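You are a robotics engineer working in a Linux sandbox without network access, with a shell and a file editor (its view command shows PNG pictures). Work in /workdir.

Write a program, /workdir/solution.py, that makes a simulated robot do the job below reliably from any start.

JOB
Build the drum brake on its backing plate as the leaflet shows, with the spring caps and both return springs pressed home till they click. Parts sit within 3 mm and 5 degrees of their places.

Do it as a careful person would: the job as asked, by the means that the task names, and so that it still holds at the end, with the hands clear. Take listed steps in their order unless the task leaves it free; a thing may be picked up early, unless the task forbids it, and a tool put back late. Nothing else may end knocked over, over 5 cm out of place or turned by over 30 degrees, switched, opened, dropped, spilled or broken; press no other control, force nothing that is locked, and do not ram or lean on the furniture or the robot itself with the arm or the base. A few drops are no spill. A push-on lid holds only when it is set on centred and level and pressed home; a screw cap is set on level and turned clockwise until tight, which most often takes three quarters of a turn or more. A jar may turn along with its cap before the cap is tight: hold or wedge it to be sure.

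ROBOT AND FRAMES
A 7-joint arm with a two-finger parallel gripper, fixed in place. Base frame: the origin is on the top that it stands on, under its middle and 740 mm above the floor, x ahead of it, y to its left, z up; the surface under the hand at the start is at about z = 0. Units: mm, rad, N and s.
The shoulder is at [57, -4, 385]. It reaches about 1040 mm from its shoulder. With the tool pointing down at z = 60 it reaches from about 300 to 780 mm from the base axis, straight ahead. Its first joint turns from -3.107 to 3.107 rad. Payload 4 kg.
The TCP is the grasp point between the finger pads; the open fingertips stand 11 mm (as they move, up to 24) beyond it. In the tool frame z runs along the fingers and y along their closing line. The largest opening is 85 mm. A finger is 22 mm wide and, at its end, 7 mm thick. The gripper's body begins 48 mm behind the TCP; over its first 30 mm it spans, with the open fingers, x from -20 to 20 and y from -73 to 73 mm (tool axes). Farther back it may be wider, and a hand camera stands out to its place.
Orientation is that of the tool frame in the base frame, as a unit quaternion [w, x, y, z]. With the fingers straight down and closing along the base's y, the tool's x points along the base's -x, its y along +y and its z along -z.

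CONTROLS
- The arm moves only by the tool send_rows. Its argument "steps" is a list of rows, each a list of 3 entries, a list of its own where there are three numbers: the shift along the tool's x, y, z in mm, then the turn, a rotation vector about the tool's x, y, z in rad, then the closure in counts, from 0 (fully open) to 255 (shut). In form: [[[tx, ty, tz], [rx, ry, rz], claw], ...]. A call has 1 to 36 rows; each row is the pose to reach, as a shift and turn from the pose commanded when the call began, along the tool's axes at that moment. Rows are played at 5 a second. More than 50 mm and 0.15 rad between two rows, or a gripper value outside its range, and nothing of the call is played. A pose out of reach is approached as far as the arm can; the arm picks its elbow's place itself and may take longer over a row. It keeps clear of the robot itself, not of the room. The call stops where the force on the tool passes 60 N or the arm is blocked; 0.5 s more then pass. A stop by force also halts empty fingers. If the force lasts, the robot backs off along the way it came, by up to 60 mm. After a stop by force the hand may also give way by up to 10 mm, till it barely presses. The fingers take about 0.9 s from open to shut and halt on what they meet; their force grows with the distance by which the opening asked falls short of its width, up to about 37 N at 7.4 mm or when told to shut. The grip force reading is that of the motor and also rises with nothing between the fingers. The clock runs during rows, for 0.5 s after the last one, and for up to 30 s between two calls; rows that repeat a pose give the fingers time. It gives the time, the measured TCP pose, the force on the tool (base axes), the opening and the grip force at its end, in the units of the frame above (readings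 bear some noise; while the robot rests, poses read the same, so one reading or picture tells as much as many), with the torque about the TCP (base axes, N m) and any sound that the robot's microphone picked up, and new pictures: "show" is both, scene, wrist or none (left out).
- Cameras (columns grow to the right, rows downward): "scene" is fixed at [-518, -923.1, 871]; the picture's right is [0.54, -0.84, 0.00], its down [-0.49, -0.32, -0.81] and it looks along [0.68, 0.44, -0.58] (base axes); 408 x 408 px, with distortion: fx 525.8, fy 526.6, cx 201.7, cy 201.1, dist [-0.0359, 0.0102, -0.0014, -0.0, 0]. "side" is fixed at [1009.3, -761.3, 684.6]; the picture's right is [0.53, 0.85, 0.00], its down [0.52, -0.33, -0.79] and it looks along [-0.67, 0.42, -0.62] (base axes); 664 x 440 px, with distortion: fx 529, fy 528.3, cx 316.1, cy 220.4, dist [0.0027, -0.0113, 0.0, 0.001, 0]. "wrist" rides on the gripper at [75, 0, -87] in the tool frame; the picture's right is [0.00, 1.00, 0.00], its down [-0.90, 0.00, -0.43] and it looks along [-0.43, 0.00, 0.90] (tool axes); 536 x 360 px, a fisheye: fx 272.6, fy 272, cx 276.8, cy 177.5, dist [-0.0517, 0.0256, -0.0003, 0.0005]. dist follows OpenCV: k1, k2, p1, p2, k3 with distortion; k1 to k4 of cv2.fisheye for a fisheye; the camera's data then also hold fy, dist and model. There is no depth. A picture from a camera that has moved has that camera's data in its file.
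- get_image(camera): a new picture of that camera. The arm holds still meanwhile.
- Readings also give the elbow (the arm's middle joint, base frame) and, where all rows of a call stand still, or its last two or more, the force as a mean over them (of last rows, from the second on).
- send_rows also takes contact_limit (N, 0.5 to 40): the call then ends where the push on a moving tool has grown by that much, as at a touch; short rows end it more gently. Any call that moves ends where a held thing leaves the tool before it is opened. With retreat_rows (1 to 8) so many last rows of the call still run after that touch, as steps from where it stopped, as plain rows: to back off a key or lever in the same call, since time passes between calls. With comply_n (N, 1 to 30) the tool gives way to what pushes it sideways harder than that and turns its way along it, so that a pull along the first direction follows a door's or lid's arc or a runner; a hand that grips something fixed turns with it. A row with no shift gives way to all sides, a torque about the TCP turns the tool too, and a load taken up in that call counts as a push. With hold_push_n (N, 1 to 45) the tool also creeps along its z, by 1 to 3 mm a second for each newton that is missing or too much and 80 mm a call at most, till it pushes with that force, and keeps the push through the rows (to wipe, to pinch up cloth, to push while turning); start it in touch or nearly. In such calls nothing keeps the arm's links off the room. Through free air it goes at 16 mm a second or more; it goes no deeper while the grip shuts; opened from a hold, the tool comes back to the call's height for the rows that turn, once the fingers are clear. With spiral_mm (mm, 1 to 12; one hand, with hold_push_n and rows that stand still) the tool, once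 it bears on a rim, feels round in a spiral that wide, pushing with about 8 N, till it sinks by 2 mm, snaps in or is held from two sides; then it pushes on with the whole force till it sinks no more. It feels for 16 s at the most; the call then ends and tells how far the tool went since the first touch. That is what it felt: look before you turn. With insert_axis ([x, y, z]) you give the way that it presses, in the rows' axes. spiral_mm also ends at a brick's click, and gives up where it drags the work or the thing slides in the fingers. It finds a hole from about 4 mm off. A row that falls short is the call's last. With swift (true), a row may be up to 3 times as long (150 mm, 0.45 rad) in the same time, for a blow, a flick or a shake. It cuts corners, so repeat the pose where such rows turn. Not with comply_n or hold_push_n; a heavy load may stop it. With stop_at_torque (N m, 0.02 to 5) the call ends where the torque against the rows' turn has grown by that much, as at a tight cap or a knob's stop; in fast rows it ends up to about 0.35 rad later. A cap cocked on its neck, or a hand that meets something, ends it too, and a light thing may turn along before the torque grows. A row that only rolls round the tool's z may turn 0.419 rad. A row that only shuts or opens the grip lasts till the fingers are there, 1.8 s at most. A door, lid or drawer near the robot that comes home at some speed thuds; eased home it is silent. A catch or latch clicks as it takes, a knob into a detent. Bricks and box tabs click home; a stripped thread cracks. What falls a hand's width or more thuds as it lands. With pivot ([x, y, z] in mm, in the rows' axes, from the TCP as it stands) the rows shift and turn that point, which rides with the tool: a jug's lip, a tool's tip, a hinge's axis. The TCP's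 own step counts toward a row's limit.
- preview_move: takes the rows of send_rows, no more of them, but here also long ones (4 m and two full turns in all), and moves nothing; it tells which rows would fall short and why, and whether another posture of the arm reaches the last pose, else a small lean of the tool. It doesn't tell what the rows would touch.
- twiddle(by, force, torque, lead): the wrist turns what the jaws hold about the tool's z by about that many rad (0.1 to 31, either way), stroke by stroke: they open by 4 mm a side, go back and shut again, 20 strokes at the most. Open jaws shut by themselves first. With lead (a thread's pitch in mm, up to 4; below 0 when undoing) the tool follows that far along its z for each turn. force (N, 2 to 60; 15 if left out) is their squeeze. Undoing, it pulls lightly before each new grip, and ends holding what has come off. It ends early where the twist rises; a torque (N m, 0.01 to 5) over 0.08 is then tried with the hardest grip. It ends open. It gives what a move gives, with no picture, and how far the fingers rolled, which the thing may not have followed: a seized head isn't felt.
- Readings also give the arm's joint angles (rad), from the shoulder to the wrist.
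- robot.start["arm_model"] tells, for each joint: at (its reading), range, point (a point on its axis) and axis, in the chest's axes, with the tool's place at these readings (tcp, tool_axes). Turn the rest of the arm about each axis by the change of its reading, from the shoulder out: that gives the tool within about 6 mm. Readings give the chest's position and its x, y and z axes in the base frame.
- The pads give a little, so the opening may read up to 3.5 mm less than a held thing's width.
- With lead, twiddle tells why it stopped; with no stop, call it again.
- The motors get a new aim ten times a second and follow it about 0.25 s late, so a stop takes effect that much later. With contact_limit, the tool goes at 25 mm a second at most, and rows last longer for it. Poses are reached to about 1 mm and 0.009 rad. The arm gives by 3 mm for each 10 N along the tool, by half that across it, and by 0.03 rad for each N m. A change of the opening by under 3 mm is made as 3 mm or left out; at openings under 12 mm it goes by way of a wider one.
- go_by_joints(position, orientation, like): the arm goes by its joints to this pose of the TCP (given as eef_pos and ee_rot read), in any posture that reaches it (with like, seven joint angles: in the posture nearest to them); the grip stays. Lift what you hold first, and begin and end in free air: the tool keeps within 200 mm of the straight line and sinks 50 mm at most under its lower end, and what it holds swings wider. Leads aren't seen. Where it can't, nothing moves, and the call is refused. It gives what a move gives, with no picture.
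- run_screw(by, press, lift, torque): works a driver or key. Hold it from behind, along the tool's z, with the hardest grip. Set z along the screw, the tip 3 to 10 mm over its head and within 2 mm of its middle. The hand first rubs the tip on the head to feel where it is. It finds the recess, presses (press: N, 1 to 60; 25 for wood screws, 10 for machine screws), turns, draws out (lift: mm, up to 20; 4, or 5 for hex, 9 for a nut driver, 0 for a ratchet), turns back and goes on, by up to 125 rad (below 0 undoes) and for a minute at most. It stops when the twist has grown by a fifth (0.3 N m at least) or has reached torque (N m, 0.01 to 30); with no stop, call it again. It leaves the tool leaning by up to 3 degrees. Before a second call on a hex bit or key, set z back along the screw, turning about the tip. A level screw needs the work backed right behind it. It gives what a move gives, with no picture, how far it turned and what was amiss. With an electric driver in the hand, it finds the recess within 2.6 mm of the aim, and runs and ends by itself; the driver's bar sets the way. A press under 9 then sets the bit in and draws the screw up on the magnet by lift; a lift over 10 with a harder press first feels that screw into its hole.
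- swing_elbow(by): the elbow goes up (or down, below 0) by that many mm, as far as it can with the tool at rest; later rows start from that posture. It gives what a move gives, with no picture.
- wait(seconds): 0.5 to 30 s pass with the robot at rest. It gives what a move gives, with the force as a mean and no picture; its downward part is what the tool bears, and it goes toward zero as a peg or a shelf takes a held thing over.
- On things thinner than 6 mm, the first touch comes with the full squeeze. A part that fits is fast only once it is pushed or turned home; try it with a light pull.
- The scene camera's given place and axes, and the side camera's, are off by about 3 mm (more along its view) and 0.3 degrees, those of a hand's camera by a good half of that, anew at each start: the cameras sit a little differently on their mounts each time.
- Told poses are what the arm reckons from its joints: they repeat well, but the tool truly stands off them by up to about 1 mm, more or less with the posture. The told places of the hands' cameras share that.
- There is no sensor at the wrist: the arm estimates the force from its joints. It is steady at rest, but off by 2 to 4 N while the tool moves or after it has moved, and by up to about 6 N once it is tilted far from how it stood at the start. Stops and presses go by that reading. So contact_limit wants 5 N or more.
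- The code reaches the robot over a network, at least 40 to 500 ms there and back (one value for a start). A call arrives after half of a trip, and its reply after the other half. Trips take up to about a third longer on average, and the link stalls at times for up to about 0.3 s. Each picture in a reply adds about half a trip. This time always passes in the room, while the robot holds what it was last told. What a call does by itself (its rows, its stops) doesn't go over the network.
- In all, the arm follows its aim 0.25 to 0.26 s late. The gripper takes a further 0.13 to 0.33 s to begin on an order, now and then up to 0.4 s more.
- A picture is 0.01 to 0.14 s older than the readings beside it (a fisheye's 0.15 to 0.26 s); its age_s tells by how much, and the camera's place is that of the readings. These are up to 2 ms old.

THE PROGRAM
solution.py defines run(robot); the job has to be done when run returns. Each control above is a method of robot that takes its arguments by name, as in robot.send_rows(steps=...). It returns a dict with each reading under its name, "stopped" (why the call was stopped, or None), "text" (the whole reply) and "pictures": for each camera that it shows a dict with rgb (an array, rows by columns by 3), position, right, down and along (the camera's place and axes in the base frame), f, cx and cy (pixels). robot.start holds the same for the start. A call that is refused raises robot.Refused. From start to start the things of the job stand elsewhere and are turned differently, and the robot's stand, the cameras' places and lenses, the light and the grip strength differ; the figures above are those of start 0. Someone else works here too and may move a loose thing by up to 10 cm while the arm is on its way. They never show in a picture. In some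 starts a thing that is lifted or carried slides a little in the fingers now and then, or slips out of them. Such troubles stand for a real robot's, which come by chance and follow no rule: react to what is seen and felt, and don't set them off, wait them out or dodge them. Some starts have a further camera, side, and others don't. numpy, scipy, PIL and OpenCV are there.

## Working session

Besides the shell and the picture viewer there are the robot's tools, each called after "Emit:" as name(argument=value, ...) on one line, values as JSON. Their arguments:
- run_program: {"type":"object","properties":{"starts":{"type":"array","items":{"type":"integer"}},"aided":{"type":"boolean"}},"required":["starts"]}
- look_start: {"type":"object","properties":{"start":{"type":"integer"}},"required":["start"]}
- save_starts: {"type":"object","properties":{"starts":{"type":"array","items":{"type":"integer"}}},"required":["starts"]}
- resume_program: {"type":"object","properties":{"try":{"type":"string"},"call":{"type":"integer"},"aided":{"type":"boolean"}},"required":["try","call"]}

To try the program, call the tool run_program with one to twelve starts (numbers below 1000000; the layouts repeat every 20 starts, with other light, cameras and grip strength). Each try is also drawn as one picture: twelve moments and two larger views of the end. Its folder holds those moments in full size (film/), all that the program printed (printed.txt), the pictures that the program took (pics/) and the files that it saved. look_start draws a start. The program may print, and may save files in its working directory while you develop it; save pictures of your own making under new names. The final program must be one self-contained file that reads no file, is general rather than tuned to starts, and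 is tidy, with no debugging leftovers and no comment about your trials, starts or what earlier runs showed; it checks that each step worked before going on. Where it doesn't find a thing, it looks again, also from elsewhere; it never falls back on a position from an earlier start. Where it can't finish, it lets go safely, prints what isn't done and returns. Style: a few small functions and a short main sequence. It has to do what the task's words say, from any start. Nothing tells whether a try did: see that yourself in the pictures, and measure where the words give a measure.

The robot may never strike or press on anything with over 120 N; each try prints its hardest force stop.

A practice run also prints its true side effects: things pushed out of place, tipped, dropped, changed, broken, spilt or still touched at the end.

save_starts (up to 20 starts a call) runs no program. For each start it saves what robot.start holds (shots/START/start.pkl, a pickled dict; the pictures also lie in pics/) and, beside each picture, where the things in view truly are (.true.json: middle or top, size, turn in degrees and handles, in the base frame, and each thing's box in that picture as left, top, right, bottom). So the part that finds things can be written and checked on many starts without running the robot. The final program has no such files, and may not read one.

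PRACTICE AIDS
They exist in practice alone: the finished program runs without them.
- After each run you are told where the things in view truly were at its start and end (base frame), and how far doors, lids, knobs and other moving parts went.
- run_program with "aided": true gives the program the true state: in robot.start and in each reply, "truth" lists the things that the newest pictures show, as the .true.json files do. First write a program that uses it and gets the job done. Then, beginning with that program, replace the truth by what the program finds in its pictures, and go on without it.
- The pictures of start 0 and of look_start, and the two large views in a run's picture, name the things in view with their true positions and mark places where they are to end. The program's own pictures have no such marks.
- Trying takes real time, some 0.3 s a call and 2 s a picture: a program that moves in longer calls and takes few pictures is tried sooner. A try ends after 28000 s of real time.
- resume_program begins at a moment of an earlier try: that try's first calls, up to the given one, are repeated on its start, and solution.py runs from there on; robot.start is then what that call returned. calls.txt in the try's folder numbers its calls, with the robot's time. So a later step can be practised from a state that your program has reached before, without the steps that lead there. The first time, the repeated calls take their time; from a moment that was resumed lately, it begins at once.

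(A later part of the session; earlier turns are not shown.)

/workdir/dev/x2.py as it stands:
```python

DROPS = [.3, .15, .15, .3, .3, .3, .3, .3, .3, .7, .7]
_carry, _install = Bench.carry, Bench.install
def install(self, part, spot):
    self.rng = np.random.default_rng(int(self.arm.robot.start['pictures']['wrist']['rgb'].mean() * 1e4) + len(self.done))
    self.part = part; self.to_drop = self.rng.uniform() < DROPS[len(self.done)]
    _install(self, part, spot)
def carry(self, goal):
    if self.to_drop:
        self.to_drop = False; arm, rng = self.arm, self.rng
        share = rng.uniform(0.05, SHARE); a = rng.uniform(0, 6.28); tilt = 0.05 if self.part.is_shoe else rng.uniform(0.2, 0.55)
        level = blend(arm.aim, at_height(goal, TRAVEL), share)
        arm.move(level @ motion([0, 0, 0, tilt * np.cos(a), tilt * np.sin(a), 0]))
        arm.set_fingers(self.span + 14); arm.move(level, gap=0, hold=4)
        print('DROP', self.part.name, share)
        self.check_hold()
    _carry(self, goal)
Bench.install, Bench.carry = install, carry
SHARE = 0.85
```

```bash
cd /workdir; wc -l dev/main.py dev/tail.py dev/x2.py; sed -n 1,420p dev/main.py
```

```text
  850 dev/main.py
   47 dev/tail.py
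   19 dev/x2.py
  916 total
"""Builds the drum brake on its backing plate, guided by the hand camera."""
from dataclasses import dataclass, replace

import cv2
import numpy as np
from scipy.ndimage import gaussian_filter1d
from scipy.spatial.transform import Rotation

TOOL_DOWN = np.diag([1.0, -1.0, -1.0, 1.0])
ARM_AXIS = np.array([60.0, 0.0])
OPEN = 85.0
TRAVEL, OVERHEAD = 140.0, 340.0              # heights of the TCP: over the work, and over all on the bench
BENCH = ((-530, 470), (-220, 150))           # where loose parts are looked for, in the plate's frame
FLOORS = TABLE, BOARD, PLATE, WEB = 0.0, 12.0, 34.0, 52.5  # heights of what a part may rest on
CLEARING = (-435, -20, TABLE, 0.35)          # beside the board, where there is room to stand a part up
LEAN = 0.9                                   # of the hand when it takes a toppled part to stand it up
WEST, SOUTH, EAST = -np.pi, -np.pi / 2, 0.0  # headings in the plate's frame, whose bush lies north
LEVEL = np.array([3, 3, 0, 0, 0, 0.05])      # how far a pose may be off: lying flat, fallen, and held
FALLEN = np.array([3, 3, 3, 0, 0, 0.15])
TILTED = np.array([3, 3, 5, 0.1, 0.1, 0.05])
IN_HAND = np.array([0.5, 2, 3, 0.05, 0.02, 0.02])


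class Trouble(Exception):
    """A step that did not work and may be tried again."""


class Lost(Exception):
    """The job can't go on."""


# ---------------------------------------------------------------- poses (4 x 4, mm and rad)

def pose(x=0.0, y=0.0, z=0.0, yaw=0.0):
    return motion([x, y, z, 0, 0, yaw])


def motion(twist):
    T = np.eye(4)
    T[:3, :3], T[:3, 3] = Rotation.from_rotvec(twist[3:]).as_matrix(), twist[:3]
    return T


def pitched(angle, centre=np.zeros(3)):
    return pose(*centre) @ motion([0, 0, 0, 0, angle, 0]) @ pose(*-centre)


def twist_between(A, B):
    T = np.linalg.inv(A) @ B
    return np.r_[T[:3, 3], Rotation.from_matrix(T[:3, :3]).as_rotvec()]


def blend(A, B, share):
    return A @ motion(share * twist_between(A, B))


def distance(A, B):
    return np.linalg.norm(A[:2, 3] - B[:2, 3])


def apply(T, points):
    return points @ T[:3, :3].T + T[:3, 3]


def raised(T, height):
    return pose(z=height) @ T


def at_height(T, z):
    return raised(T, z - T[2, 3])


def yaw_of(T):
    return np.arctan2(T[1, 0], T[0, 0])


def wrap(angle):
    return (angle + np.pi) % (2 * np.pi) - np.pi


def unit(v):
    return v / (np.linalg.norm(v, axis=-1, keepdims=True) + 1e-9)


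def hand(x, y, z, heading):
    """The tool pointing down, with its camera on the side of the heading."""
    return pose(x, y, z, heading) @ TOOL_DOWN


def azimuth(T):
    return np.arctan2(*(T[:2, 3] - ARM_AXIS)[::-1])


def reach_of(T):
    return np.linalg.norm(T[:2, 3] - ARM_AXIS)


def fingertip(gap):
    """How far the fingertips stand beyond the TCP."""
    return np.sqrt(57.5 ** 2 - (gap / 2 - 5.7) ** 2) - 33


# ---------------------------------------------------------------- shapes
# A shape is a list of edges (rows of a place and a direction) and of convex solids (rows of corners).

def arc(x, y, z, radius, start=0, end=360):
    count = int(np.clip(radius * np.radians(abs(end - start)) / 1.5, 12, 60))
    a = np.radians(start + (np.arange(count) + 0.5) * (end - start) / count)
    out = np.c_[np.cos(a), np.sin(a), 0 * a]
    return np.c_[[x, y, z] + radius * out, np.cross([0, 0, 1], out)]


def outline(corners, z):
    corners, edges = np.c_[corners, np.full(len(corners), z)], []
    for a, b in zip(corners, corners[1:]):
        count = int(max(4, np.linalg.norm(b - a) / 2))
        edges.append(np.c_[a + (np.arange(count)[:, None] + 0.5) / count * (b - a), np.tile(unit(b - a), (count, 1))])
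    return np.vstack(edges)


def mirrored(points):
    return points * np.resize([-1, 1, 1], points.shape[1])


def lifted(points, height):
    return points + height * np.eye(points.shape[1])[2]


def disc(radius, z):
    return arc(0, 0, z, radius)[:, :3]


def drum(radius, low, high, bevel=0.0):
    rings = (radius - bevel, low), (radius, low + bevel), (radius, high - bevel), (radius - bevel, high)
    return np.vstack([disc(*ring) for ring in rings])


def rod(radius, start, end, z):
    """A cylinder along x."""
    return lifted(drum(radius, start, end, radius / 5)[:, ::-1], z)


def shoe_shape(lining):
    """A right-hand shoe about the centre of its arc."""
    web = 16.5
    return np.vstack([arc(18, -76, web, 6.3), arc(18, -76, web, 13, 120, 270), arc(75, 0, web, 3),
                      arc(48, 54, web, 2.3), arc(48, -54, web, 2.3), arc(0, 0, web, 62, -48, 48),
                      outline([(39, -48.2), (13, -63.9)], web), outline([(39, 48.2), (26, 56), (12, 65)], web),
                      outline([(12, 90), (24, 90)], web), arc(0, 0, 29, 100, *lining)])


SHOE_FACE = np.vstack([arc(0, 0, 16.5, 62, 55, -55), arc(18, -76, 16.5, 13, 110, 280), arc(0, 0, 16.5, 93, -65, 73),
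                       outline([(10, 90), (10, 64)], 16.5)])[:, :3]
CAM_TOP = [(x * a, y * a) for a in (1, -1) for x, y in ((3.5, -13), (6, -10.5), (6, 10.5), (3.5, 13))]
CAM_FACE = np.c_[CAM_TOP, np.full(8, 37)]
COIL_FACE = np.array([(-27, -6, 17.7), (27, -6, 17.7), (27, 6, 17.7), (-27, 6, 17.7)])
CAM_BODY = [np.vstack([CAM_FACE, lifted(CAM_FACE, -22)]), drum(11, 13, 15), drum(7, 0, 13, 1.2)]
PIN_BODY = [drum(9.4, 17, 28, 0.9), drum(5.2, 0, 17, 1.2)]
STEADY_BODY = [drum(7, 1, 15, 1.5), arc(0, 0, 13.5, 3.6), arc(0, 0, 13.5, 3.6, 12, 372)]
CAP_BODY, CAP_HOLE = [drum(10, 0, 10, 1)], [arc(0, 0, 10, 3.7)]
HOOK = [rod(1.3, 25, 49, 12.3), drum(1.3, 0, 13) + [48, 0, 0]]
RETURN_BODY = [rod(5.9, -26.2, 26.2, 17.7), *HOOK, *map(mirrored, HOOK)]
PLATE_FACE = disc(106, 36)
HUB = np.vstack([arc(0, 0, 82, 7.5), arc(0, 0, 42, 24)])
PLATE_ROUND = [HUB, arc(0, 0, 40, 108), arc(0, 0, 40, 104.4)]
BUSH = np.vstack([arc(0, 78, 47, 13), arc(0, 78, 47, 8.2)])
PLATE_HALF = np.vstack([arc(0, 0, 40, 104.4, -90, 90), arc(0, 0, 40, 108, -90, 90), arc(18, -76, 49.5, 11.8),
                        arc(18, -76, 48.3, 6.3), arc(75, 0, 36.3, 5.6)])


@dataclass(eq=False)
class Part:
    name: str
    shape: object
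    face: np.ndarray     # the polygon that is looked for from above
    colour: str
    turns: int           # how many ways round it looks the same, 0 if it is round
    width: float         # between the fingers
    grip: np.ndarray     # the pose of the fingertips in the part's frame
    entry: float         # how far it is lowered from its first possible touch to its seat
    lies: tuple = ()     # how it rests when toppled: tilt and spin in degrees, turns, and width across
    crown: float = 0.0   # the height at which it is pressed, if it has to click
    rest: float = 0.0    # of its frame over what it rests on
    tilt: float = 0.0
    spin: float = 0.0

    @property
    def is_shoe(self):
        return self.shape[0].shape[1] == 6

    @property
    def middle(self):
        return (self.face if self.is_shoe else self.shape[0]).mean(0)

    def toppled(self, tilt, spin, turns, width):
        """The part as it lies with its top toward x."""
        tilt, spin = np.radians([tilt, spin])
        shape = [apply(pitched(tilt, self.middle) @ pose(yaw=spin), solid) for solid in self.shape if solid.shape[1] == 3]
        rest = -np.vstack(shape)[:, 2].min()
        return replace(self, shape=shape, turns=turns, width=width, rest=rest, tilt=tilt, spin=spin)

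    def alike(self, T, yaw):
        """Of the poses in which the part looks as at T, the one nearest to a yaw."""
        off = wrap(yaw - yaw_of(T))
        return T @ pose(yaw=off - wrap(off * self.turns) / self.turns if self.turns else off)

    def fit(self, views, T, sigma, reaches=(5, 3, 2, 1.5)):
        yaws = (0, -0.06, 0.06, -0.12, 0.12) if self.is_shoe else (0,)
        return best(fit(views, self.shape, T @ pose(yaw=yaw), sigma, reaches) for yaw in yaws)


CAM = Part("brake cam", CAM_BODY, CAM_FACE, "steel", 2, 12, hand(0, 0, 17, SOUTH), 14,
           ((104, 0, 1, 26), (90, 90, 1, 12), (180, 90, 2, 12)))
LEADING = Part("leading shoe", [mirrored(shoe_shape((-55, 55)))], mirrored(SHOE_FACE), "dark", 1, 39,
               hand(-81, 0, 7, SOUTH), 36)
TRAILING = Part("trailing shoe", [shoe_shape((-32, 60))], SHOE_FACE, "steel", 1, 39, hand(81, 0, 7, SOUTH), 36)
ANCHOR = Part("anchor pin", PIN_BODY, disc(9, 28), "steel", 0, 19, hand(0, 0, 18.5, EAST), 17,
              ((77, 0, 1, 19), (180, 0, 0, 19)))
STEADY = Part("steady spring", STEADY_BODY, disc(7, 10), "green", 0, 15, hand(0, 0, 3, EAST), 23, ((90, 0, 2, 15),))
CAP = Part("spring cap", CAP_BODY, disc(9.5, 8), "gold", 0, 20, hand(0, 0, 1.5, EAST), 8, ((90, 0, 2, 20),), 10)
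RETURN = Part("return spring", RETURN_BODY, COIL_FACE, "red", 2, 54, hand(0, 0, 15, SOUTH), 11,
              tuple((tilt, 90, 1, 54) for tilt in range(79, 181, 20)), 24, 1)

# The leaflet's steps: each part with the place of its foot on the plate.
STEPS = [(CAM, (0, 78, 34)), (LEADING, (0, 0, 36)), (TRAILING, (0, 0, 36)),
         (ANCHOR, (-18, -76, 36)), (ANCHOR, (18, -76, 36)), (STEADY, (-75, 0, 52.5)), (STEADY, (75, 0, 52.5)),
         (CAP, (-75, 0, 69)), (CAP, (75, 0, 69)), (RETURN, (0, 54, 42)), (RETURN, (0, -54, 42))]


# ---------------------------------------------------------------- pictures

class View:
    """A picture with its camera; one from the hand also knows what the fingers hide."""

    def __init__(self, picture, mount=np.zeros(6), tool=None, gap=OPEN):
        self.picture, self.tool, self.gap, self.earlier = picture, tool, gap, None
        rgb = picture["rgb"].astype(np.float32)
        redness = (rgb[..., 0] - rgb[..., 1]) / (rgb[..., 0] + rgb[..., 1] + 20)
        self.image = np.dstack([9 * np.sqrt(rgb + 4), 200 * redness])
        light = np.log(rgb[::3, ::3] + 6)
        warmth = light[..., 0] - light[..., 2]
        low, high = np.percentile(warmth, [88, 97])
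        self.light = np.log(rgb + 6) - np.median(light[(warmth >= low) & (warmth <= high)], 0)
        self.told = np.eye(4)
        self.told[:3, :3] = Rotation.from_matrix(
            np.array([picture[axis] for axis in ("right", "down", "along")]).T).as_matrix()
        self.told[:3, 3] = picture["position"]
        self.camera = self.told @ motion(mount)

    def project(self, points):
        p = self.picture
        c = (points - self.camera[:3, 3]) @ self.camera[:3, :3]
        k, radial = p.get("dist", [0, 0]), np.hypot(c[..., 0], c[..., 1]) + 1e-9
        r = np.arctan2(radial, c[..., 2])
        if p.get("model") != "fisheye":
            r = np.tan(np.minimum(r, 1.0))
        scale = r * (1 + k[0] * r ** 2 + k[1] * r ** 4) / radial
        return np.stack([p["cx"] + p["f"] * scale * c[..., 0], p["cy"] + p.get("fy", p["f"]) * scale * c[..., 1]], -1)

    def colours(self, grid):
        """The colours at a grid of points, as logarithms and relative to the wood in the picture."""
        return cv2.remap(self.light, self.project(grid).astype(np.float32), None, cv2.INTER_LINEAR)

    def sees(self, points):
        size = np.array(self.image.shape[1::-1])
        offset = self.project(points) - size / 2
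        seen = (abs(offset) < size / 2 - 4).all(-1)
        if self.tool is not None:
            seen &= np.linalg.norm(offset, axis=-1) < size[0] / 2
            to_tool = np.linalg.inv(self.tool)
            eye = apply(to_tool, self.camera[:3, 3])
            ray = apply(to_tool, points) - eye
            for x in (-12, 0, 12):
                share = (x - eye[0]) / np.minimum(ray[..., 0], -1e-6)
                side = abs(eye[1] + share * ray[..., 1]) - self.gap / 2
                back = fingertip(self.gap) - eye[2] - share * ray[..., 2]
                finger = (back > -1) & (side > -1) & (side < 9 + 1.3 * np.maximum(back - 12, 0))
                seen &= ~((share < 1) & (finger | (back > 60)))
        return seen

    def contour(self, shape, T):
        """A shape's edge points in this view: its own edges, and the outline of its solids."""
        solids, edges = ([item for item in shape if item.shape[1] == size] for size in (3, 6))
        pixels = [self.project(apply(T, solid)).astype(np.float32) for solid in solids]
        hulls = [cv2.convexHull(p, returnPoints=False)[:, 0] for p in pixels]
        for solid, p, hull in zip(solids, pixels, hulls):
            loop = np.r_[hull, hull[0]]
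            run = np.r_[0, np.cumsum(np.linalg.norm(np.diff(p[loop], axis=0), axis=1) + 1e-6)]
            k, share = np.divmod(np.interp(np.arange(1, run[-1], 2.5), run, np.arange(len(loop))), 1)
            a, b = solid[loop[k.astype(int)]], solid[loop[k.astype(int) + 1]]
            points = a + share[:, None] * (b - a)
            others = [q[h] for q, h in zip(pixels, hulls) if h is not hull]
            free = [all(cv2.pointPolygonTest(other, pixel, True) < -1 for other in others)
                    for pixel in self.project(apply(T, points)).tolist()]
            edges.append(np.c_[points, unit(b - a)][free])
        return np.vstack(edges)

    def edges(self, shape, T, reach):
        """Looks for an edge across each point of a shape. Gives the points that have one, with its pixel and
        normal, and how many points are in sight."""
        shape = self.contour(shape, T)
        pixel = self.project(apply(T, shape[:, :3]))
        tangent = unit(self.project(apply(T, shape[:, :3] + 0.1 * shape[:, 3:])) - pixel)
        normal = tangent[:, ::-1] * [-1, 1]
        steps = np.arange(-reach - 1, reach + 1.01, 0.25)
        line = pixel[:, None] + steps[:, None] * normal[:, None]
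        profile = sum(cv2.remap(self.image, (line + k * tangent[:, None]).astype(np.float32), None, cv2.INTER_CUBIC)
                      for k in (-1, 0, 1)) / 3
        slope = 4 * np.linalg.norm(gaussian_filter1d(profile, 2, axis=1, order=1), axis=2)
        before, middle, after = slope[:, 3:-5], slope[:, 4:-4], slope[:, 5:-3]
        peaks = middle * (middle >= before) * (middle >= after)
        top = np.arange(len(shape)), (peaks * np.exp(-0.5 * (steps[4:-4] / reach) ** 2)).argmax(1)
        shift = steps[4:-4][top[1]] + np.clip((before - after) / (before + after - 2 * middle - 1e-6), -1, 1)[top] / 8
        seen = self.sees(apply(T, shape[:, :3]))
        found = seen & (peaks[top] > 5)
        return shape[found, :3], (pixel + shift[:, None] * normal)[found], normal[found], max(seen.sum(), 0.4 * len(seen))


def solve(residuals, x, sigma):
    """A few robust Gauss-Newton steps on pixel residuals; x is expected within sigma of zero."""
    for _ in range(3):
        r = residuals(x)
        J = np.stack([(residuals(x + 1e-3 * step) - r) * 1e3 for step in np.diag(sigma)], 1)
        weight = 4 / (1 + (r / (0.4 + np.median(abs(r)))) ** 2) if len(r) else r
        x = x - sigma * np.linalg.solve(J.T @ (weight[:, None] * J) + np.eye(len(x)), J.T @ (weight * r) + x / sigma)
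    return x


def misses(views, T, marks):
    return np.concatenate([((view.project(apply(T, points)) - pixel) * normal).sum(1)
                           for view, (points, pixel, normal, _) in zip(views, marks)])


def fit(views, shape, T, sigma, reaches=(5, 3, 2, 1.5)):
    """Moves a shape onto the pictures' edges. Gives its pose and the share of its edges that agree."""
    x, sigma = np.zeros(6), np.maximum(sigma, 1e-4)
    for reach in reaches:
        marks = [view.edges(shape, T @ motion(x), reach) for view in views]
        x = solve(lambda x: misses(views, T @ motion(x), marks), x, sigma)
    agreeing = (abs(misses(views, T @ motion(x), marks)) < 1).sum()
    return T @ motion(x), agreeing / sum(mark[3] for mark in marks)


def best(results):
    return max(results, key=lambda result: result[1])


def calibrate(views, shape, plate):
    """Finds how the hand camera sits on its mount, from views of the plate from several sides."""
    def arrange(x):
        for view in views:
            view.camera = view.told @ motion(x[:6])
        return plate @ pose(x[6], x[7], 0, x[8])

    x, sigma = np.zeros(9), np.array([1, 1, 1, 0.003, 0.003, 0.003, 5, 5, 0.1])
    for reach in (8, 6, 4, 3, 2, 1.5, 1.5):
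        T = arrange(x)
        marks = [view.edges(shape, T, reach) for view in views]
        x = solve(lambda x: misses(views, arrange(x), marks), x, sigma)
    return x[:6], arrange(x)


def ramp(value, low, high):
    return np.clip((value - low) / (high - low), 0, 1)


def novelty(colours, earlier):
    """A weight for each pixel that favours what has changed since an earlier picture."""
    return 0.25 + 0.75 * ramp(abs(cv2.blur(colours - earlier, (3, 3))).max(-1), 0.08, 0.25)


def likeness(colours, colour):
    """How much each pixel is of a colour."""
    r, g, b = np.moveaxis(colours, -1, 0)
    grey = ramp(b - r, 0.08, 0.25) * ramp(b - g, 0.06, 0.18) * ramp(b - r, 0.7, 0.5)
    return {"grey": grey, "steel": grey * ramp(g, -0.6, -0.3), "dark": grey * ramp(g, -0.1, -0.35),
            "gold": ramp(g - b, 0.17, 0.35) * ramp(r - g, 0.35, 0.2), "red": ramp(r - g, 0.2, 0.45),
            "green": ramp(g - r, 0.13, 0.27) * ramp(g - b, -0.2, -0.1)}[colour]


def stencil(face, yaw, cell):
    """A kernel that takes the mean inside a polygon less the mean around it."""
    half = int(np.linalg.norm(face[:, :2], axis=1).max() / cell) + 8
    inside = np.zeros((2 * half + 1,) * 2, np.float32)
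    cv2.fillPoly(inside, [np.round(16 * (apply(pose(yaw=yaw), face)[:, :2] / cell + half)).astype(np.int32)], 1, shift=4)
    around = cv2.dilate(inside, np.ones((3, 3)), iterations=5) - cv2.dilate(inside, np.ones((3, 3)))
    return inside / inside.sum() - around / around.sum()


def search(views, frame, box, face, colour, turns=0, cell=1.5, count=6):
    """The likeliest places of a level face of one colour in a box of a frame, each with its contrast."""
    yaws = np.arange(0, 2 * np.pi / turns, min(0.2, 4 * cell / abs(face[:, :2]).max())) if turns else [0.0]
    kernels = [stencil(face, yaw, cell) for yaw in yaws]
    margin = len(kernels[0]) // 2
    xs, ys = (np.arange(low - margin * cell, high + margin * cell, cell) for low, high in box)
    grid = apply(frame, np.stack(np.broadcast_arrays(xs, ys[:, None], face[0, 2]), -1))
    total, weights = 0, 1e-20
    for view in views:
        colours = view.colours(grid)
        match = likeness(colours, colour) * (novelty(colours, view.earlier.colours(grid)) if view.earlier else 1)
        weight = view.sees(grid) * unit(grid - view.camera[:3, 3])[..., 2] ** 4
        total, weights = total + weight * match, weights + weight
    scores = np.stack([cv2.filter2D((total / weights).astype(np.float32), -1, kernel) for kernel in kernels])
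    top, places = scores.max(0)[margin:-margin, margin:-margin].copy(), []
    for _ in range(count):
        row, column = np.unravel_index(top.argmax(), top.shape)
        yaw = yaws[scores[:, row + margin, column + margin].argmax()]
        places.append((frame @ pose(xs[column + margin], ys[row + margin], 0, yaw), top[row, column]))
        cv2.circle(top, (int(column), int(row)), 12, -1, -1)
    return places


def sightings(views, frame, box, part, step, count):
    """The likeliest places of a part whose middle may be at any height, the best first."""
    face = lifted(part.face, part.middle[2] - part.face[0, 2])
    places = [place for z in np.arange(8, 72, step) for place in
              search(views, at_height(frame, z - part.middle[2]), box, face, part.colour, part.turns, 1.5, count)]
    distinct = []
    for T, contrast in sorted(places, key=lambda place: -place[1]):
        if all(distance(T, other) > 22 for other, _ in distinct):
```

```bash
cd /workdir; sed -n 420,850p dev/main.py
```

```text
        if all(distance(T, other) > 22 for other, _ in distinct):
            distinct.append((T, contrast))
    return distinct[:count]


def recognise(views, part, guesses):
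    """How a part lies near one of the guesses. Gives the part as it lies, its pose and the score."""
    starts = [(part, pitched(angle, part.middle)) for angle in (-0.24, -0.12, 0, 0.12, 0.24) if part.is_shoe or not angle]
    for lie in (part.toppled(*way) for way in part.lies):
        starts += [(lie, pose(yaw=yaw) @ pose(x)) for yaw in np.arange(0, 6.28, 0.39) for x in (0, 6)]
    sigma = TILTED if part.is_shoe else FALLEN
    fits = [(lie, *lie.fit(views, T @ start, sigma, (8, 4))) for T in guesses for lie, start in starts]
    fits = sorted(fits, key=lambda result: (result[0] is not part, -result[2]))[:10]
    lie, T, score = max(((lie, *lie.fit(views, T, sigma)) for lie, T, _ in fits), key=lambda result: result[2])
    if lie is CAP:
        print("  hole", fit(views, CAP_HOLE, T, FALLEN / 6, (2, 1.5))[1])
    if lie is CAP and fit(views, CAP_HOLE, T, FALLEN / 6, (2, 1.5))[1] > 0.6:
        lie = CAP.toppled(180, 0, 0, CAP.width)
    return lie, T, score


# ---------------------------------------------------------------- the arm

class Arm:
    """The robot's moves in the base frame; `aim` is the commanded pose and `tool` the measured one."""

    def __init__(self, robot):
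        self.robot, self.claw, self.clicks, self.mount, self.aim = robot, 0, 0, np.zeros(6), np.eye(4)
        self.note(robot.start)

    def note(self, reply, trust=1.0):
        w, x, y, z = reply["ee_rot"]
        self.tool = pose(*reply["eef_pos"])
        self.tool[:3, :3] = Rotation.from_quat([x, y, z, w]).as_matrix()
        self.aim = blend(self.aim, self.tool, trust)
        self.gap, self.push, self.stopped = reply["finger_gap"], reply["contact_force"][2], reply.get("stopped")
        self.clicks += any(sound in str(reply.get("heard")) for sound in ("snap", "click"))

    def move(self, goal, step=40.0, gap=None, hold=0, **options):
        """Goes straight to a pose, in rows of at most `step` mm."""
        if gap is not None:
            self.claw = int(np.clip(round((85.2 - gap) / 0.334), 0, 255))
        twist = twist_between(self.aim, goal)
        count = max(np.linalg.norm(twist[:3]) / step, np.linalg.norm(twist[3:]) / 0.14)
        count = int(np.clip(np.ceil(count), 1, 36 - hold))
        rows = [[(twist[:3] * k / count).tolist(), (twist[3:] * k / count).tolist(), self.claw]
                for k in range(1, count + 1)]
        reply = self.robot.send_rows(steps=rows + rows[-1:] * hold, **options)
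        self.aim = goal
        self.note(reply, 1.0 if reply["stopped"] or "hold_push_n" in options else 0.2)
        return reply

    def travel(self, goal):
        """Goes to a pose in free air with the elbow up."""
        x, y, z, w = Rotation.from_matrix(goal[:3, :3]).as_quat()
        like = [azimuth(goal), 0.7, 0, 1.7, 0, 0.8, wrap(yaw_of(goal) - azimuth(goal))]
        try:
            self.note(self.robot.go_by_joints(position=goal[:3, 3].tolist(), orientation=[w, x, y, z], like=like))
        except self.robot.Refused:
            self.move(goal)

    def rise(self, z=TRAVEL):
        if self.aim[2, 3] < z - 1:
            self.move(at_height(self.aim, z), step=20)

    def set_fingers(self, gap):
        self.move(self.aim, gap=gap, hold=2)

    def look(self, goal=None, **options):
        reply = self.move(self.aim if goal is None else goal, hold=2, show="wrist", **options)
        return View(reply["pictures"]["wrist"], self.mount, self.tool, self.gap)


def tool_for(part, T):
    """The tool's pose for gripping a part that lies at T; far out it leans to reach."""
    tips = T @ part.grip
    lean = np.clip((reach_of(tips) - 727) / 140, 0, 0.25)
    return tips @ pitched(lean, np.array([0, 0, -4])) @ pose(z=-fingertip(part.width))


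def leaning_grip(lie):
    """A grip from the side of a toppled part's top, with the fingertips' lower corner just clear of the table."""
    tips = hand(*lie.middle, WEST) @ pitched(LEAN) @ pose(z=1.5)
    clearance = apply(tips, np.array([-11, 0, 0]))[2] + lie.rest
    return tips @ pose(max(1.5 - clearance, 0) / np.sin(LEAN))


# ---------------------------------------------------------------- the job

class Bench:
    """What is known of the work, and the steps that are done to it."""

    def __init__(self, robot):
        self.arm, self.plate = Arm(robot), None
        self.done, self.earlier, self.homes, self.left, self.span = [], [], {}, None, 0.0

    def landmarks(self):
        """The edges by which the plate is known, given the shoes that cover it."""
        halves = [lifted(shoe.shape[0], 36) if shoe in self.done else bare
                  for shoe, bare in ((LEADING, mirrored(PLATE_HALF)), (TRAILING, PLATE_HALF))]
        return [HUB, *halves] + ([] if self.done else [BUSH])

    def spot_plate(self, above, yaws):
        """Looks down from a pose; gives the plate if it is in view, turned by about one of the yaws."""
        self.arm.travel(above)
        view, shape = self.arm.look(), self.landmarks()
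        (T, _), = search([view], at_height(above @ TOOL_DOWN, 0), ((-350, 200), (-350, 350)), PLATE_FACE, "grey", 0, 3, 1)
        T, _ = best(fit([view], PLATE_ROUND, T @ pose(x, y), LEVEL) for x in (-8, 0, 8) for y in (-8, 0, 8))
        T, score = best(fit([view], shape, pose(*T[:2, 3], 0, yaw), LEVEL, (4, 2)) for yaw in yaws)
        print("plate", T[:3, 3], yaw_of(T), score)
        return T if score > 0.4 else None

    def find_plate(self):
        """Finds the plate from the fixed cameras, or else by looking round, and measures it from three sides."""
        arm = self.arm
        arm.rise(OVERHEAD + 30)
        fixed = [View(picture) for name, picture in arm.robot.start["pictures"].items() if name != "wrist"]
        guesses = [T for T, _ in search(fixed, np.eye(4), ((-300, 900), (-850, 850)), PLATE_FACE, "grey", 0, 4, 3)]
        guesses += [pose(*ARM_AXIS, 0, yaw) @ pose(500) for yaw in (0, -0.9, 0.9, -1.8, 1.8)]
        for guess in (guess for guess in guesses if 300 < reach_of(guess) < 650):
            plate = self.spot_plate(hand(*guess[:2, 3], OVERHEAD, azimuth(guess)), np.arange(0, 6.28, 0.08))
            if plate is None:
                continue
            views = []
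            for z, heading in ((165, WEST), (125, SOUTH), (165, EAST)):
                arm.travel(plate @ hand(0, 0, z, heading))
                views.append(arm.look())
            mount, plate = calibrate(views, self.landmarks(), plate)
            print("mount", mount * [1, 1, 1, 1e3, 1e3, 1e3], plate[:3, 3], yaw_of(plate), fit(views, self.landmarks(), plate, LEVEL)[1])
            if fit(views, self.landmarks(), plate, LEVEL)[1] > 0.45:
                arm.mount, self.plate = mount, plate
                return
            arm.rise(OVERHEAD)
        raise Lost("the backing plate was not found")

    def plate_stayed(self, view):
        """Checks the plate against a picture, and finds it anew where it has moved."""
        plate, score = fit([view], self.landmarks(), self.plate, LEVEL, (3, 2, 1.5))
        print("  plate", twist_between(self.plate, plate), score)
        if score < 0.27:
            self.arm.rise()
            plate = self.spot_plate(self.plate @ hand(0, 0, 230, SOUTH), yaw_of(self.plate) + np.arange(-0.3, 0.3, 0.06))
        if plate is not None and distance(plate, self.plate) > 1.5:
            self.plate = plate
            return False
        return score >= 0.27

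    def survey(self, offset=0):
        """Takes pictures along the board."""
        self.arm.rise()
        views = []
        for x in (-320, -20, 250):
            self.arm.travel(self.plate @ hand(x, offset - 10, 235, SOUTH))
            views.append(self.arm.look(gap=OPEN))
        return views

    def find(self, part):
        """The pose of the nearest such part that stands on the board, if a new survey shows one."""
        self.earlier = self.survey()
        places = search(self.earlier, raised(self.plate, BOARD + part.rest), BENCH, part.face, part.colour, part.turns)
        fits = [(*part.fit(self.earlier, T, LEVEL), contrast) for T, contrast in places
                if contrast > 0.25 and distance(T @ part.grip, self.plate) > 112]
        print("  found", [(np.round(T[:2, 3]).tolist(), round(float(a), 2), round(float(b), 2)) for T, a, b in fits])
        least = max([0.2] + [0.62 * score * contrast for _, score, contrast in fits])
        return min((T for T, score, contrast in fits if score * contrast > least), key=reach_of, default=None)

    def examine(self, part, guess, surveyed, turn):
        """Looks at a place from two sides; gives the part as it lies there, its pose and the score."""
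        arm, views = self.arm, []
        middle = guess @ pose(*part.middle)
        for side in (-1.1, 0.5):
            above = hand(*middle[:2, 3], TRAVEL + 20, azimuth(middle) + side + turn) @ pose(min(0, 700 - reach_of(middle)))
            arm.travel(above)
            views.append(arm.look(above if part.is_shoe else at_height(above, 105), step=15, contact_limit=10))
            arm.rise()
        (closer, contrast), = sightings(views + surveyed, guess, ((-40, 40),) * 2, part, 4, 1)
        lie, T, score = recognise(views, part, (guess, closer))
        print("  examined", guess[:3, 3], closer[:3, 3], contrast, np.degrees(lie.tilt), T[:3, 3], yaw_of(T), score)
        for floor in FLOORS:
            if abs(T[2, 3] - lie.rest - floor) < 3 and T[2, 2] > 0.998:
                T, _ = lie.fit(views, pose(*T[:2, 3], lie.rest + floor, yaw_of(T)), LEVEL)
        return lie, T, score

    def leads(self, part, fitted):
        """Places to examine, with the score that convinces there: where the part was let go, where something has
        changed, and what shows from elsewhere."""
        left, self.left = self.left, None
        if left is not None:
            yield left, [], 0, 0.5
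        for offset, turn in ((0, 0), (0, -0.5), (-60, 0.4)):
            views = self.survey(offset)
            for view, earlier in zip(views, self.earlier):
                view.earlier = None if offset else earlier
            places = [(T, contrast) for T, contrast in sightings(views, self.plate, BENCH, part, 12, 5)
                      if all(distance(T, seat) > 15 for seat in fitted)]
            print("  sighted", [(np.round(T[:3, 3]).tolist(), round(float(a), 2)) for T, a in places])
            for T, contrast in places[:3]:
                if contrast > max(0.1, 0.5 * places[0][1]):
                    yield T, views, turn, 0.45 if contrast > 0.3 and not offset else 0.58

    def locate(self, part):
        """Seeks a part that may lie anywhere and anyhow; gives it as it lies, and its pose."""
        fitted = [self.plate @ pose(*spot) for other, spot in STEPS[:len(self.done)] if other is part]
        for guess, surveyed, turn, least in self.leads(part, fitted):
            lie, T, score = self.examine(part, guess, surveyed, turn)
            if score > least and all(distance(T, seat) > 10 for seat in fitted):
                return lie, T
        raise Lost(f"the {part.name} was not found")

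    def approach(self, part, T):
        """Brings the open fingers round the part, as long as the pictures show it lying still; gives its pose."""
        arm = self.arm
        arm.travel(at_height(tool_for(part, T), TRAVEL))
        for _ in range(5):
            view = arm.look(raised(tool_for(part, T), 45), gap=part.width + 12)
            seen, score = part.fit([view], T, LEVEL)
            shift, T = distance(seen, T), seen
            print("  seen", T[:3, 3], yaw_of(T), score, shift)
            if score < 0.4:
                raise Trouble("it is no longer where it lay")
            if shift < 1.2:
                break
        goal = tool_for(part, T)
        seen, score = part.fit([arm.look(goal, step=4, contact_limit=10)], T, LEVEL)
        print("  at", seen[:3, 3], score, arm.tool[2, 3] - goal[2, 3])
        if score < 0.3 or distance(seen, T) > 2 or arm.tool[2, 3] > goal[2, 3] + 2.5:
            raise Trouble("the fingers did not get round it")
        return blend(T, seen, 0.5)

    def pick(self, part, T):
        """Lifts the part; gives its pose in the tool's frame."""
        arm = self.arm
        T = self.approach(part, T)
        arm.set_fingers(0)
        print("  gap", arm.gap)
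        self.span = arm.gap
        if abs(arm.gap - part.width) > 2.5 and not (part.tilt and arm.gap > 8):
            arm.set_fingers(part.width + 12)
            raise Trouble("the grip is not right")
        if not part.tilt:
            self.homes.setdefault(part.name, T)
        held = np.linalg.inv(arm.tool) @ T
        held[1, 3] -= (held @ part.grip)[1, 3]
        arm.move(raised(arm.aim, 20), step=5)
        arm.rise()
        self.check_hold()
        return held

    def check_hold(self):
        if self.arm.gap < self.span - 4:
            raise Trouble("it slipped out of the fingers")

    def carry(self, goal):
        self.arm.move(at_height(goal, TRAVEL), step=15)
        self.check_hold()

    def regauge(self, part, view, held):
        """A shoe's pose in the fingers, where it may have slid. Small parts are left to the sense of touch."""
        if not part.is_shoe:
            return held
        T, score = best(part.fit([view], raised(view.tool @ held, -drop), IN_HAND) for drop in (0, 4, 8))
        print("  in hand", twist_between(view.tool @ held, T), score)
        return np.linalg.inv(view.tool) @ T if score > 0.5 else held

    def touch(self, goal, entry):
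        """Lowers the held part till it bears."""
        self.arm.move(raised(goal, entry + 6), step=8)
        self.arm.move(raised(goal, -4), step=1, contact_limit=8)
        self.check_hold()
        print("  touch", self.arm.tool[:3, 3] - goal[:3, 3], self.arm.push)

    def lower(self, part, goal):
        """Sets the held part into its hole, feeling for that where it bears early. Tells whether it is in."""
        arm = self.arm
        arm.clicks = 0
        self.touch(goal, part.entry)
        if arm.tool[2, 3] - goal[2, 3] > (4.5 if part.crown else 2):
            arm.move(arm.aim, hold=3, hold_push_n=12, spiral_mm=4, insert_axis=(-arm.aim[2, :3]).tolist())
            self.check_hold()
            print("  spiral", arm.tool[:3, 3] - goal[:3, 3], arm.clicks)
        return arm.clicks or arm.tool[2, 3] - goal[2, 3] < min(0.55 * part.entry, 8.5)

    def press(self, floor):
        """Pushes down step by step till it clicks, gets hard or reaches a height, and eases off."""
        arm = self.arm
        while not arm.clicks and arm.push < 32 and arm.tool[2, 3] > floor and arm.aim[2, 3] > floor - 14:
            arm.move(raised(arm.aim, -2), step=1, hold=1)
            print("  press", arm.tool[2, 3] - floor, arm.push, arm.clicks)
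        arm.move(raised(arm.aim, 0.3 * max(arm.push, 0)))

    def release(self, part, held):
        T = self.arm.tool @ held
        self.left = pose(*apply(T, part.middle), yaw_of(T)) @ pose(*-part.middle)
        self.arm.set_fingers(self.span + 7)
        self.arm.move(raised(self.arm.aim, 25), step=8)

    def place(self, part, spot, held):
        """Carries the part to its spot on the plate and sets it in; tells whether it went in."""
        arm = self.arm
        for attempt in range(4):
            goal = self.plate @ pose(*spot) @ np.linalg.inv(held)
            self.carry(goal)
            view = arm.look(raised(goal, part.entry + 10), step=5, contact_limit=10)
            self.check_hold()
            held = self.regauge(part, view, held)
            goal = self.plate @ pose(*spot) @ np.linalg.inv(held)
            if (attempt > 1 or self.plate_stayed(view)) and self.lower(part, goal):
                if part.crown:
                    self.press(goal[2, 3] - 4)
                self.release(part, held)
                return True
            arm.move(raised(arm.aim, 20), step=5)
            arm.rise()
        return False

    def put_back(self, part, held):
        """Returns the held part to where the first of its kind stood."""
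        goal = part.alike(self.homes[part.name], yaw_of(self.arm.aim @ held)) @ np.linalg.inv(held)
        self.carry(goal)
        self.lower(part, goal)
        self.release(part, held)

    def set_down(self, lie, held, T):
        """Lays the held part on the table, turned as at T."""
        T = raised(T, TABLE - apply(T, np.vstack(lie.shape))[:, 2].min())
        self.carry(T @ np.linalg.inv(held))
        self.touch(T @ np.linalg.inv(held), 4)
        self.arm.move(raised(self.arm.aim, 0.3 * max(self.arm.push, 0)))
        self.release(lie, held)

    def fetch(self, lie, T, attempt):
        """Lays a toppled part in the clearing with its top to the east; a return spring is rolled toward its side."""
        rolls = lie.name == RETURN.name
        if rolls:
            lie = replace(lie, width=12, grip=hand(0, (0, 14, -14)[attempt % 3], lie.middle[2] - 3, SOUTH))
        elif attempt % 3 == 2:
            x = np.vstack(lie.shape)[:, 0]
            lie = replace(lie, width=np.ptp(x), grip=hand((x.min() + x.max()) / 2, 0, lie.middle[2] - 3, SOUTH))
        else:
            lie = replace(lie, grip=hand(0, 0, lie.middle[2] - 3, EAST))
        if wrap(yaw_of(T @ lie.grip) - yaw_of(self.plate)) > 0:
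            lie.grip = lie.grip @ pose(yaw=np.pi)
        held = self.pick(lie, T)
        self.carry(self.plate @ hand(*CLEARING[:3], SOUTH))
        self.set_down(lie, held, self.plate @ pose(*CLEARING) @ pitched(-min(lie.tilt - 1.37, 0.7) * rolls, lie.middle))

    def stand_up(self, lie, T):
        """Takes a part that lies in the clearing with a leaning hand and turns it toward upright."""
        held = self.pick(replace(lie, grip=leaning_grip(lie)), T)
        if lie.name == RETURN.name:
            self.put_back(RETURN, held @ pitched(lie.tilt, lie.middle) @ pose(yaw=lie.spin))
        else:
            self.set_down(lie, held, self.plate @ pose(*CLEARING) @ pitched(-min(lie.tilt, 1.82), lie.middle))

    def set_right(self, lie, T, attempt):
        """Brings a toppled part one step nearer to standing."""
        clearing = self.plate @ pose(*CLEARING)
        T = lie.alike(T, yaw_of(clearing))
        ready = distance(T, clearing) < 20 and abs(wrap(yaw_of(T) - yaw_of(clearing))) < 0.3
        if ready and not (lie.name == RETURN.name and lie.tilt > 1.5):
            self.stand_up(lie, T)
        else:
            self.fetch(lie, T, attempt)

    def press_home(self, part, seat):
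        """Presses a part that has not clicked with the shut fingertips."""
        top = seat @ hand(0, -2 * part.turns, part.crown + fingertip(0), yaw_of(part.grip))
        self.arm.rise()
        self.arm.travel(at_height(top, TRAVEL))
        self.arm.move(raised(top, 25), gap=0, hold=4)
        self.arm.move(raised(top, -2), step=1, contact_limit=8)
        self.press(top[2, 3] - 3)
        self.arm.move(raised(top, 25), step=8)

    def sits(self, part, seat):
        """Looks whether the part is on its seat."""
        view = self.arm.look(raised(tool_for(part, seat), 55), gap=OPEN)
        seen, score = part.fit([view], seat, LEVEL)
        print("  placed", twist_between(seat, seen), score)
        return score > 0.35 and distance(seen, seat) < 2.8

    def fit_part(self, part, T, spot, attempt):
        """Takes a standing part to its spot, gripped in another way at each attempt; tells whether it sits there."""
        way = (0, 0, 1, -1)[attempt % 4]
        T = part.alike(T, yaw_of(self.plate) + (0.4 if part.turns else (0, -1.57, -0.78)[way]))
        held = self.pick(replace(part, grip=pose(yaw=0.35 * way) @ part.grip) if part.is_shoe else part, T)
        if not self.place(part, spot, held):
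            self.put_back(part, held)
            raise Trouble("it did not go in")
        return self.sits(part, self.plate @ pose(*spot))

    def install(self, part, spot):
        """One step of the leaflet, tried anew as long as there is hope."""
        lie, T, failures, self.left = part, self.find(part), 0, None
        for _ in range(14):
            try:
                lie, T = self.locate(part) if T is None else (lie, T)
                if lie.tilt:
                    self.set_right(lie, T, failures)
                elif on_seat(part, T, self.plate @ pose(*spot)) or self.fit_part(part, T, spot, failures):
                    break
            except Trouble as trouble:
                print(f"{part.name}: {trouble}; looking again")
                failures += 1
            T = None
        else:
            raise Lost(f"the {part.name} could not be fitted")
        for _ in range(2):
            if part.crown and not self.arm.clicks:
                self.press_home(part, self.plate @ pose(*spot))
        if part.crown and not self.arm.clicks:
            print(f"{part.name}: pressed hard, but no click was heard")
        self.done.append(part)


def on_seat(part, T, seat):
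    off = twist_between(seat, part.alike(T, yaw_of(seat)))
    return np.linalg.norm(off[:2]) < 2.8 and abs(off[2]) < 5 and np.linalg.norm(off[3:]) < 0.08 + 0.1 * (part is CAM)


def run(robot):
    bench = Bench(robot)
    try:
        bench.find_plate()
        for part, spot in STEPS:
            print("==", part.name)
            bench.install(part, spot)
    except (Lost, robot.Refused) as reason:
        print(f"Stopped: {reason}. Not fitted:", ", ".join(part.name for part, _ in STEPS[len(bench.done):]))
    bench.arm.rise(200)
    bench.arm.set_fingers(OPEN)
```

```bash
cd /workdir; cat dev/tail.py dev/x2.py dev/rep.sh dev/ed.py; ls; ls dev
```

```text
import pickle, sys, time as _time
np.set_printoptions(precision=2, suppress=True, linewidth=160)
LOG, TRUTH, START = [], {}, {}
_print = print
def print(*a):
    a = [round(float(x), 3) if isinstance(x, (float, np.floating)) else x for x in a]
    with open('out.txt', 'a') as f: _print('[%d]' % (len(LOG)-1), *a, file=f)
def _pack(r):
    r = dict(r)
    if r.get('pictures'):
        r['pictures'] = {k: {**p, 'rgb': cv2.imencode('.png', p['rgb'])[1].tobytes()} for k, p in r['pictures'].items()}
    return r
class Spy:
    def __init__(s, robot):
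        s.robot = robot; s.start = robot.start; s.Refused = robot.Refused; s.n = 0
        LOG.append(dict(call='start', args={}, reply=_pack(robot.start), where=[], part=None))
        for t in robot.start.get('truth', []):
            TRUTH.setdefault(t['name'], []).append(t); START.setdefault(t['name'], []).append(t)
    def __getattr__(s, name):
        def call(**kw):
            f = sys._getframe(1); where = []; part = None
            while f and f.f_code.co_name != 'run':
                where.append('%s:%d' % (f.f_code.co_name, f.f_lineno)); part = f.f_locals.get('part', part); f = f.f_back
            r = getattr(s.robot, name)(**kw)
            LOG.append(dict(call=name, args=kw, reply=_pack(r), where=where, part=getattr(part, 'name', None)))
            if r.get('heard') and r['heard'] != 'snap': print('   HEARD', r['heard'])
            if r.get('stopped') and 'changed by as much' not in r['stopped']: print('   STOP', where, r['stopped'][:110])
            return r
        return call
FITS = []
_View_init = View.__init__
def _init(self, *a, **k):
    _View_init(self, *a, **k); self.index = len(LOG) - 1
View.__init__ = _init
_fit = fit
def fit(views, shape, T, *a, **k):
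    out = _fit(views, shape, T, *a, **k)
    if sys._getframe(1).f_code.co_name != '<genexpr>': FITS.append(dict(views=[(v.index, v.camera) for v in views], shape=shape, T0=T, T=out[0], score=out[1], where=sys._getframe(2 if sys._getframe(1).f_code.co_name == 'fit' else 1).f_code.co_name))
    return out
_run = run
def run(robot):
    t0 = _time.time(); c0 = _time.process_time()
    try:
        spy = Spy(robot); _run(spy); spy.get_image(camera='wrist')
    finally:
        pickle.dump((LOG, FITS), open('log.pkl', 'wb')); print('calls', len(LOG), 'real', _time.time() - t0, 'cpu', _time.process_time() - c0)

DROPS = [.3, .15, .15, .3, .3, .3, .3, .3, .3, .7, .7]
_carry, _install = Bench.carry, Bench.install
def install(self, part, spot):
    self.rng = np.random.default_rng(int(self.arm.robot.start['pictures']['wrist']['rgb'].mean() * 1e4) + len(self.done))
    self.part = part; self.to_drop = self.rng.uniform() < DROPS[len(self.done)]
    _install(self, part, spot)
def carry(self, goal):
    if self.to_drop:
        self.to_drop = False; arm, rng = self.arm, self.rng
        share = rng.uniform(0.05, SHARE); a = rng.uniform(0, 6.28); tilt = 0.05 if self.part.is_shoe else rng.uniform(0.2, 0.55)
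        level = blend(arm.aim, at_height(goal, TRAVEL), share)
        arm.move(level @ motion([0, 0, 0, tilt * np.cos(a), tilt * np.sin(a), 0]))
        arm.set_fingers(self.span + 14); arm.move(level, gap=0, hold=4)
        print('DROP', self.part.name, share)
        self.check_hold()
    _carry(self, goal)
Bench.install, Bench.carry = install, carry
SHARE = 0.85
#!/bin/bash
# rep.sh pattern : short account of the runs
for d in $(ls -dv /workdir/runs/$1); do echo "## $(basename $d)"; grep -E 'DROP|examined|again|Stopped|STOP|no click|calls|hole|spiral' $d/out.txt | sed -E 's/examined \[[^]]*\] \[[^]]*\]/ex/; s/; looking again//; s/ +/ /g' | cut -c1-${2:-130}; tail -3 $d/printed.txt | grep -E 'Error|line'; done
s=open('/workdir/dev/main.py').read()
def rep(a,b,n=1):
    global s
    assert s.count(a)>=1,a
    s=s.replace(a,b) if n==0 else s.replace(a,b,n)
def between(a,b,new):
    global s
    i=s.index(a); j=s.index(b,i) if b else len(s); s=s[:i]+new+s[j:]
def done(): open('/workdir/dev/main.py','w').write(s)
dev
pics
runs
shots
solution.py
start0
aid.py
ba.py
base.py
drops.pkl
e1.py
e2.py
e3.py
e4.py
e9.pkl
ed.py
ev.py
f1.py
f2.py
f3.py
geo.py
log6.pkl
logs.py
main.py
main_v1.py
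main_v2.py
mkset.py
mont.py
rep.sh
set.pkl
sh.py
survey.pkl
t1.py
t2.out
t2.py
t3.out
t3.py
t4.py
t5.py
t6.py
t7.py
t8.py
t9.py
t9b.py
tail.py
x1.py
x2.py
zoom.py
```

```bash
cd /workdir; cp dev/main.py dev/main_v3.py; cat dev/main.py dev/tail.py > solution.py; python -c "import ast;ast.parse(open('solution.py').read())"
```

```text
(no output)
```

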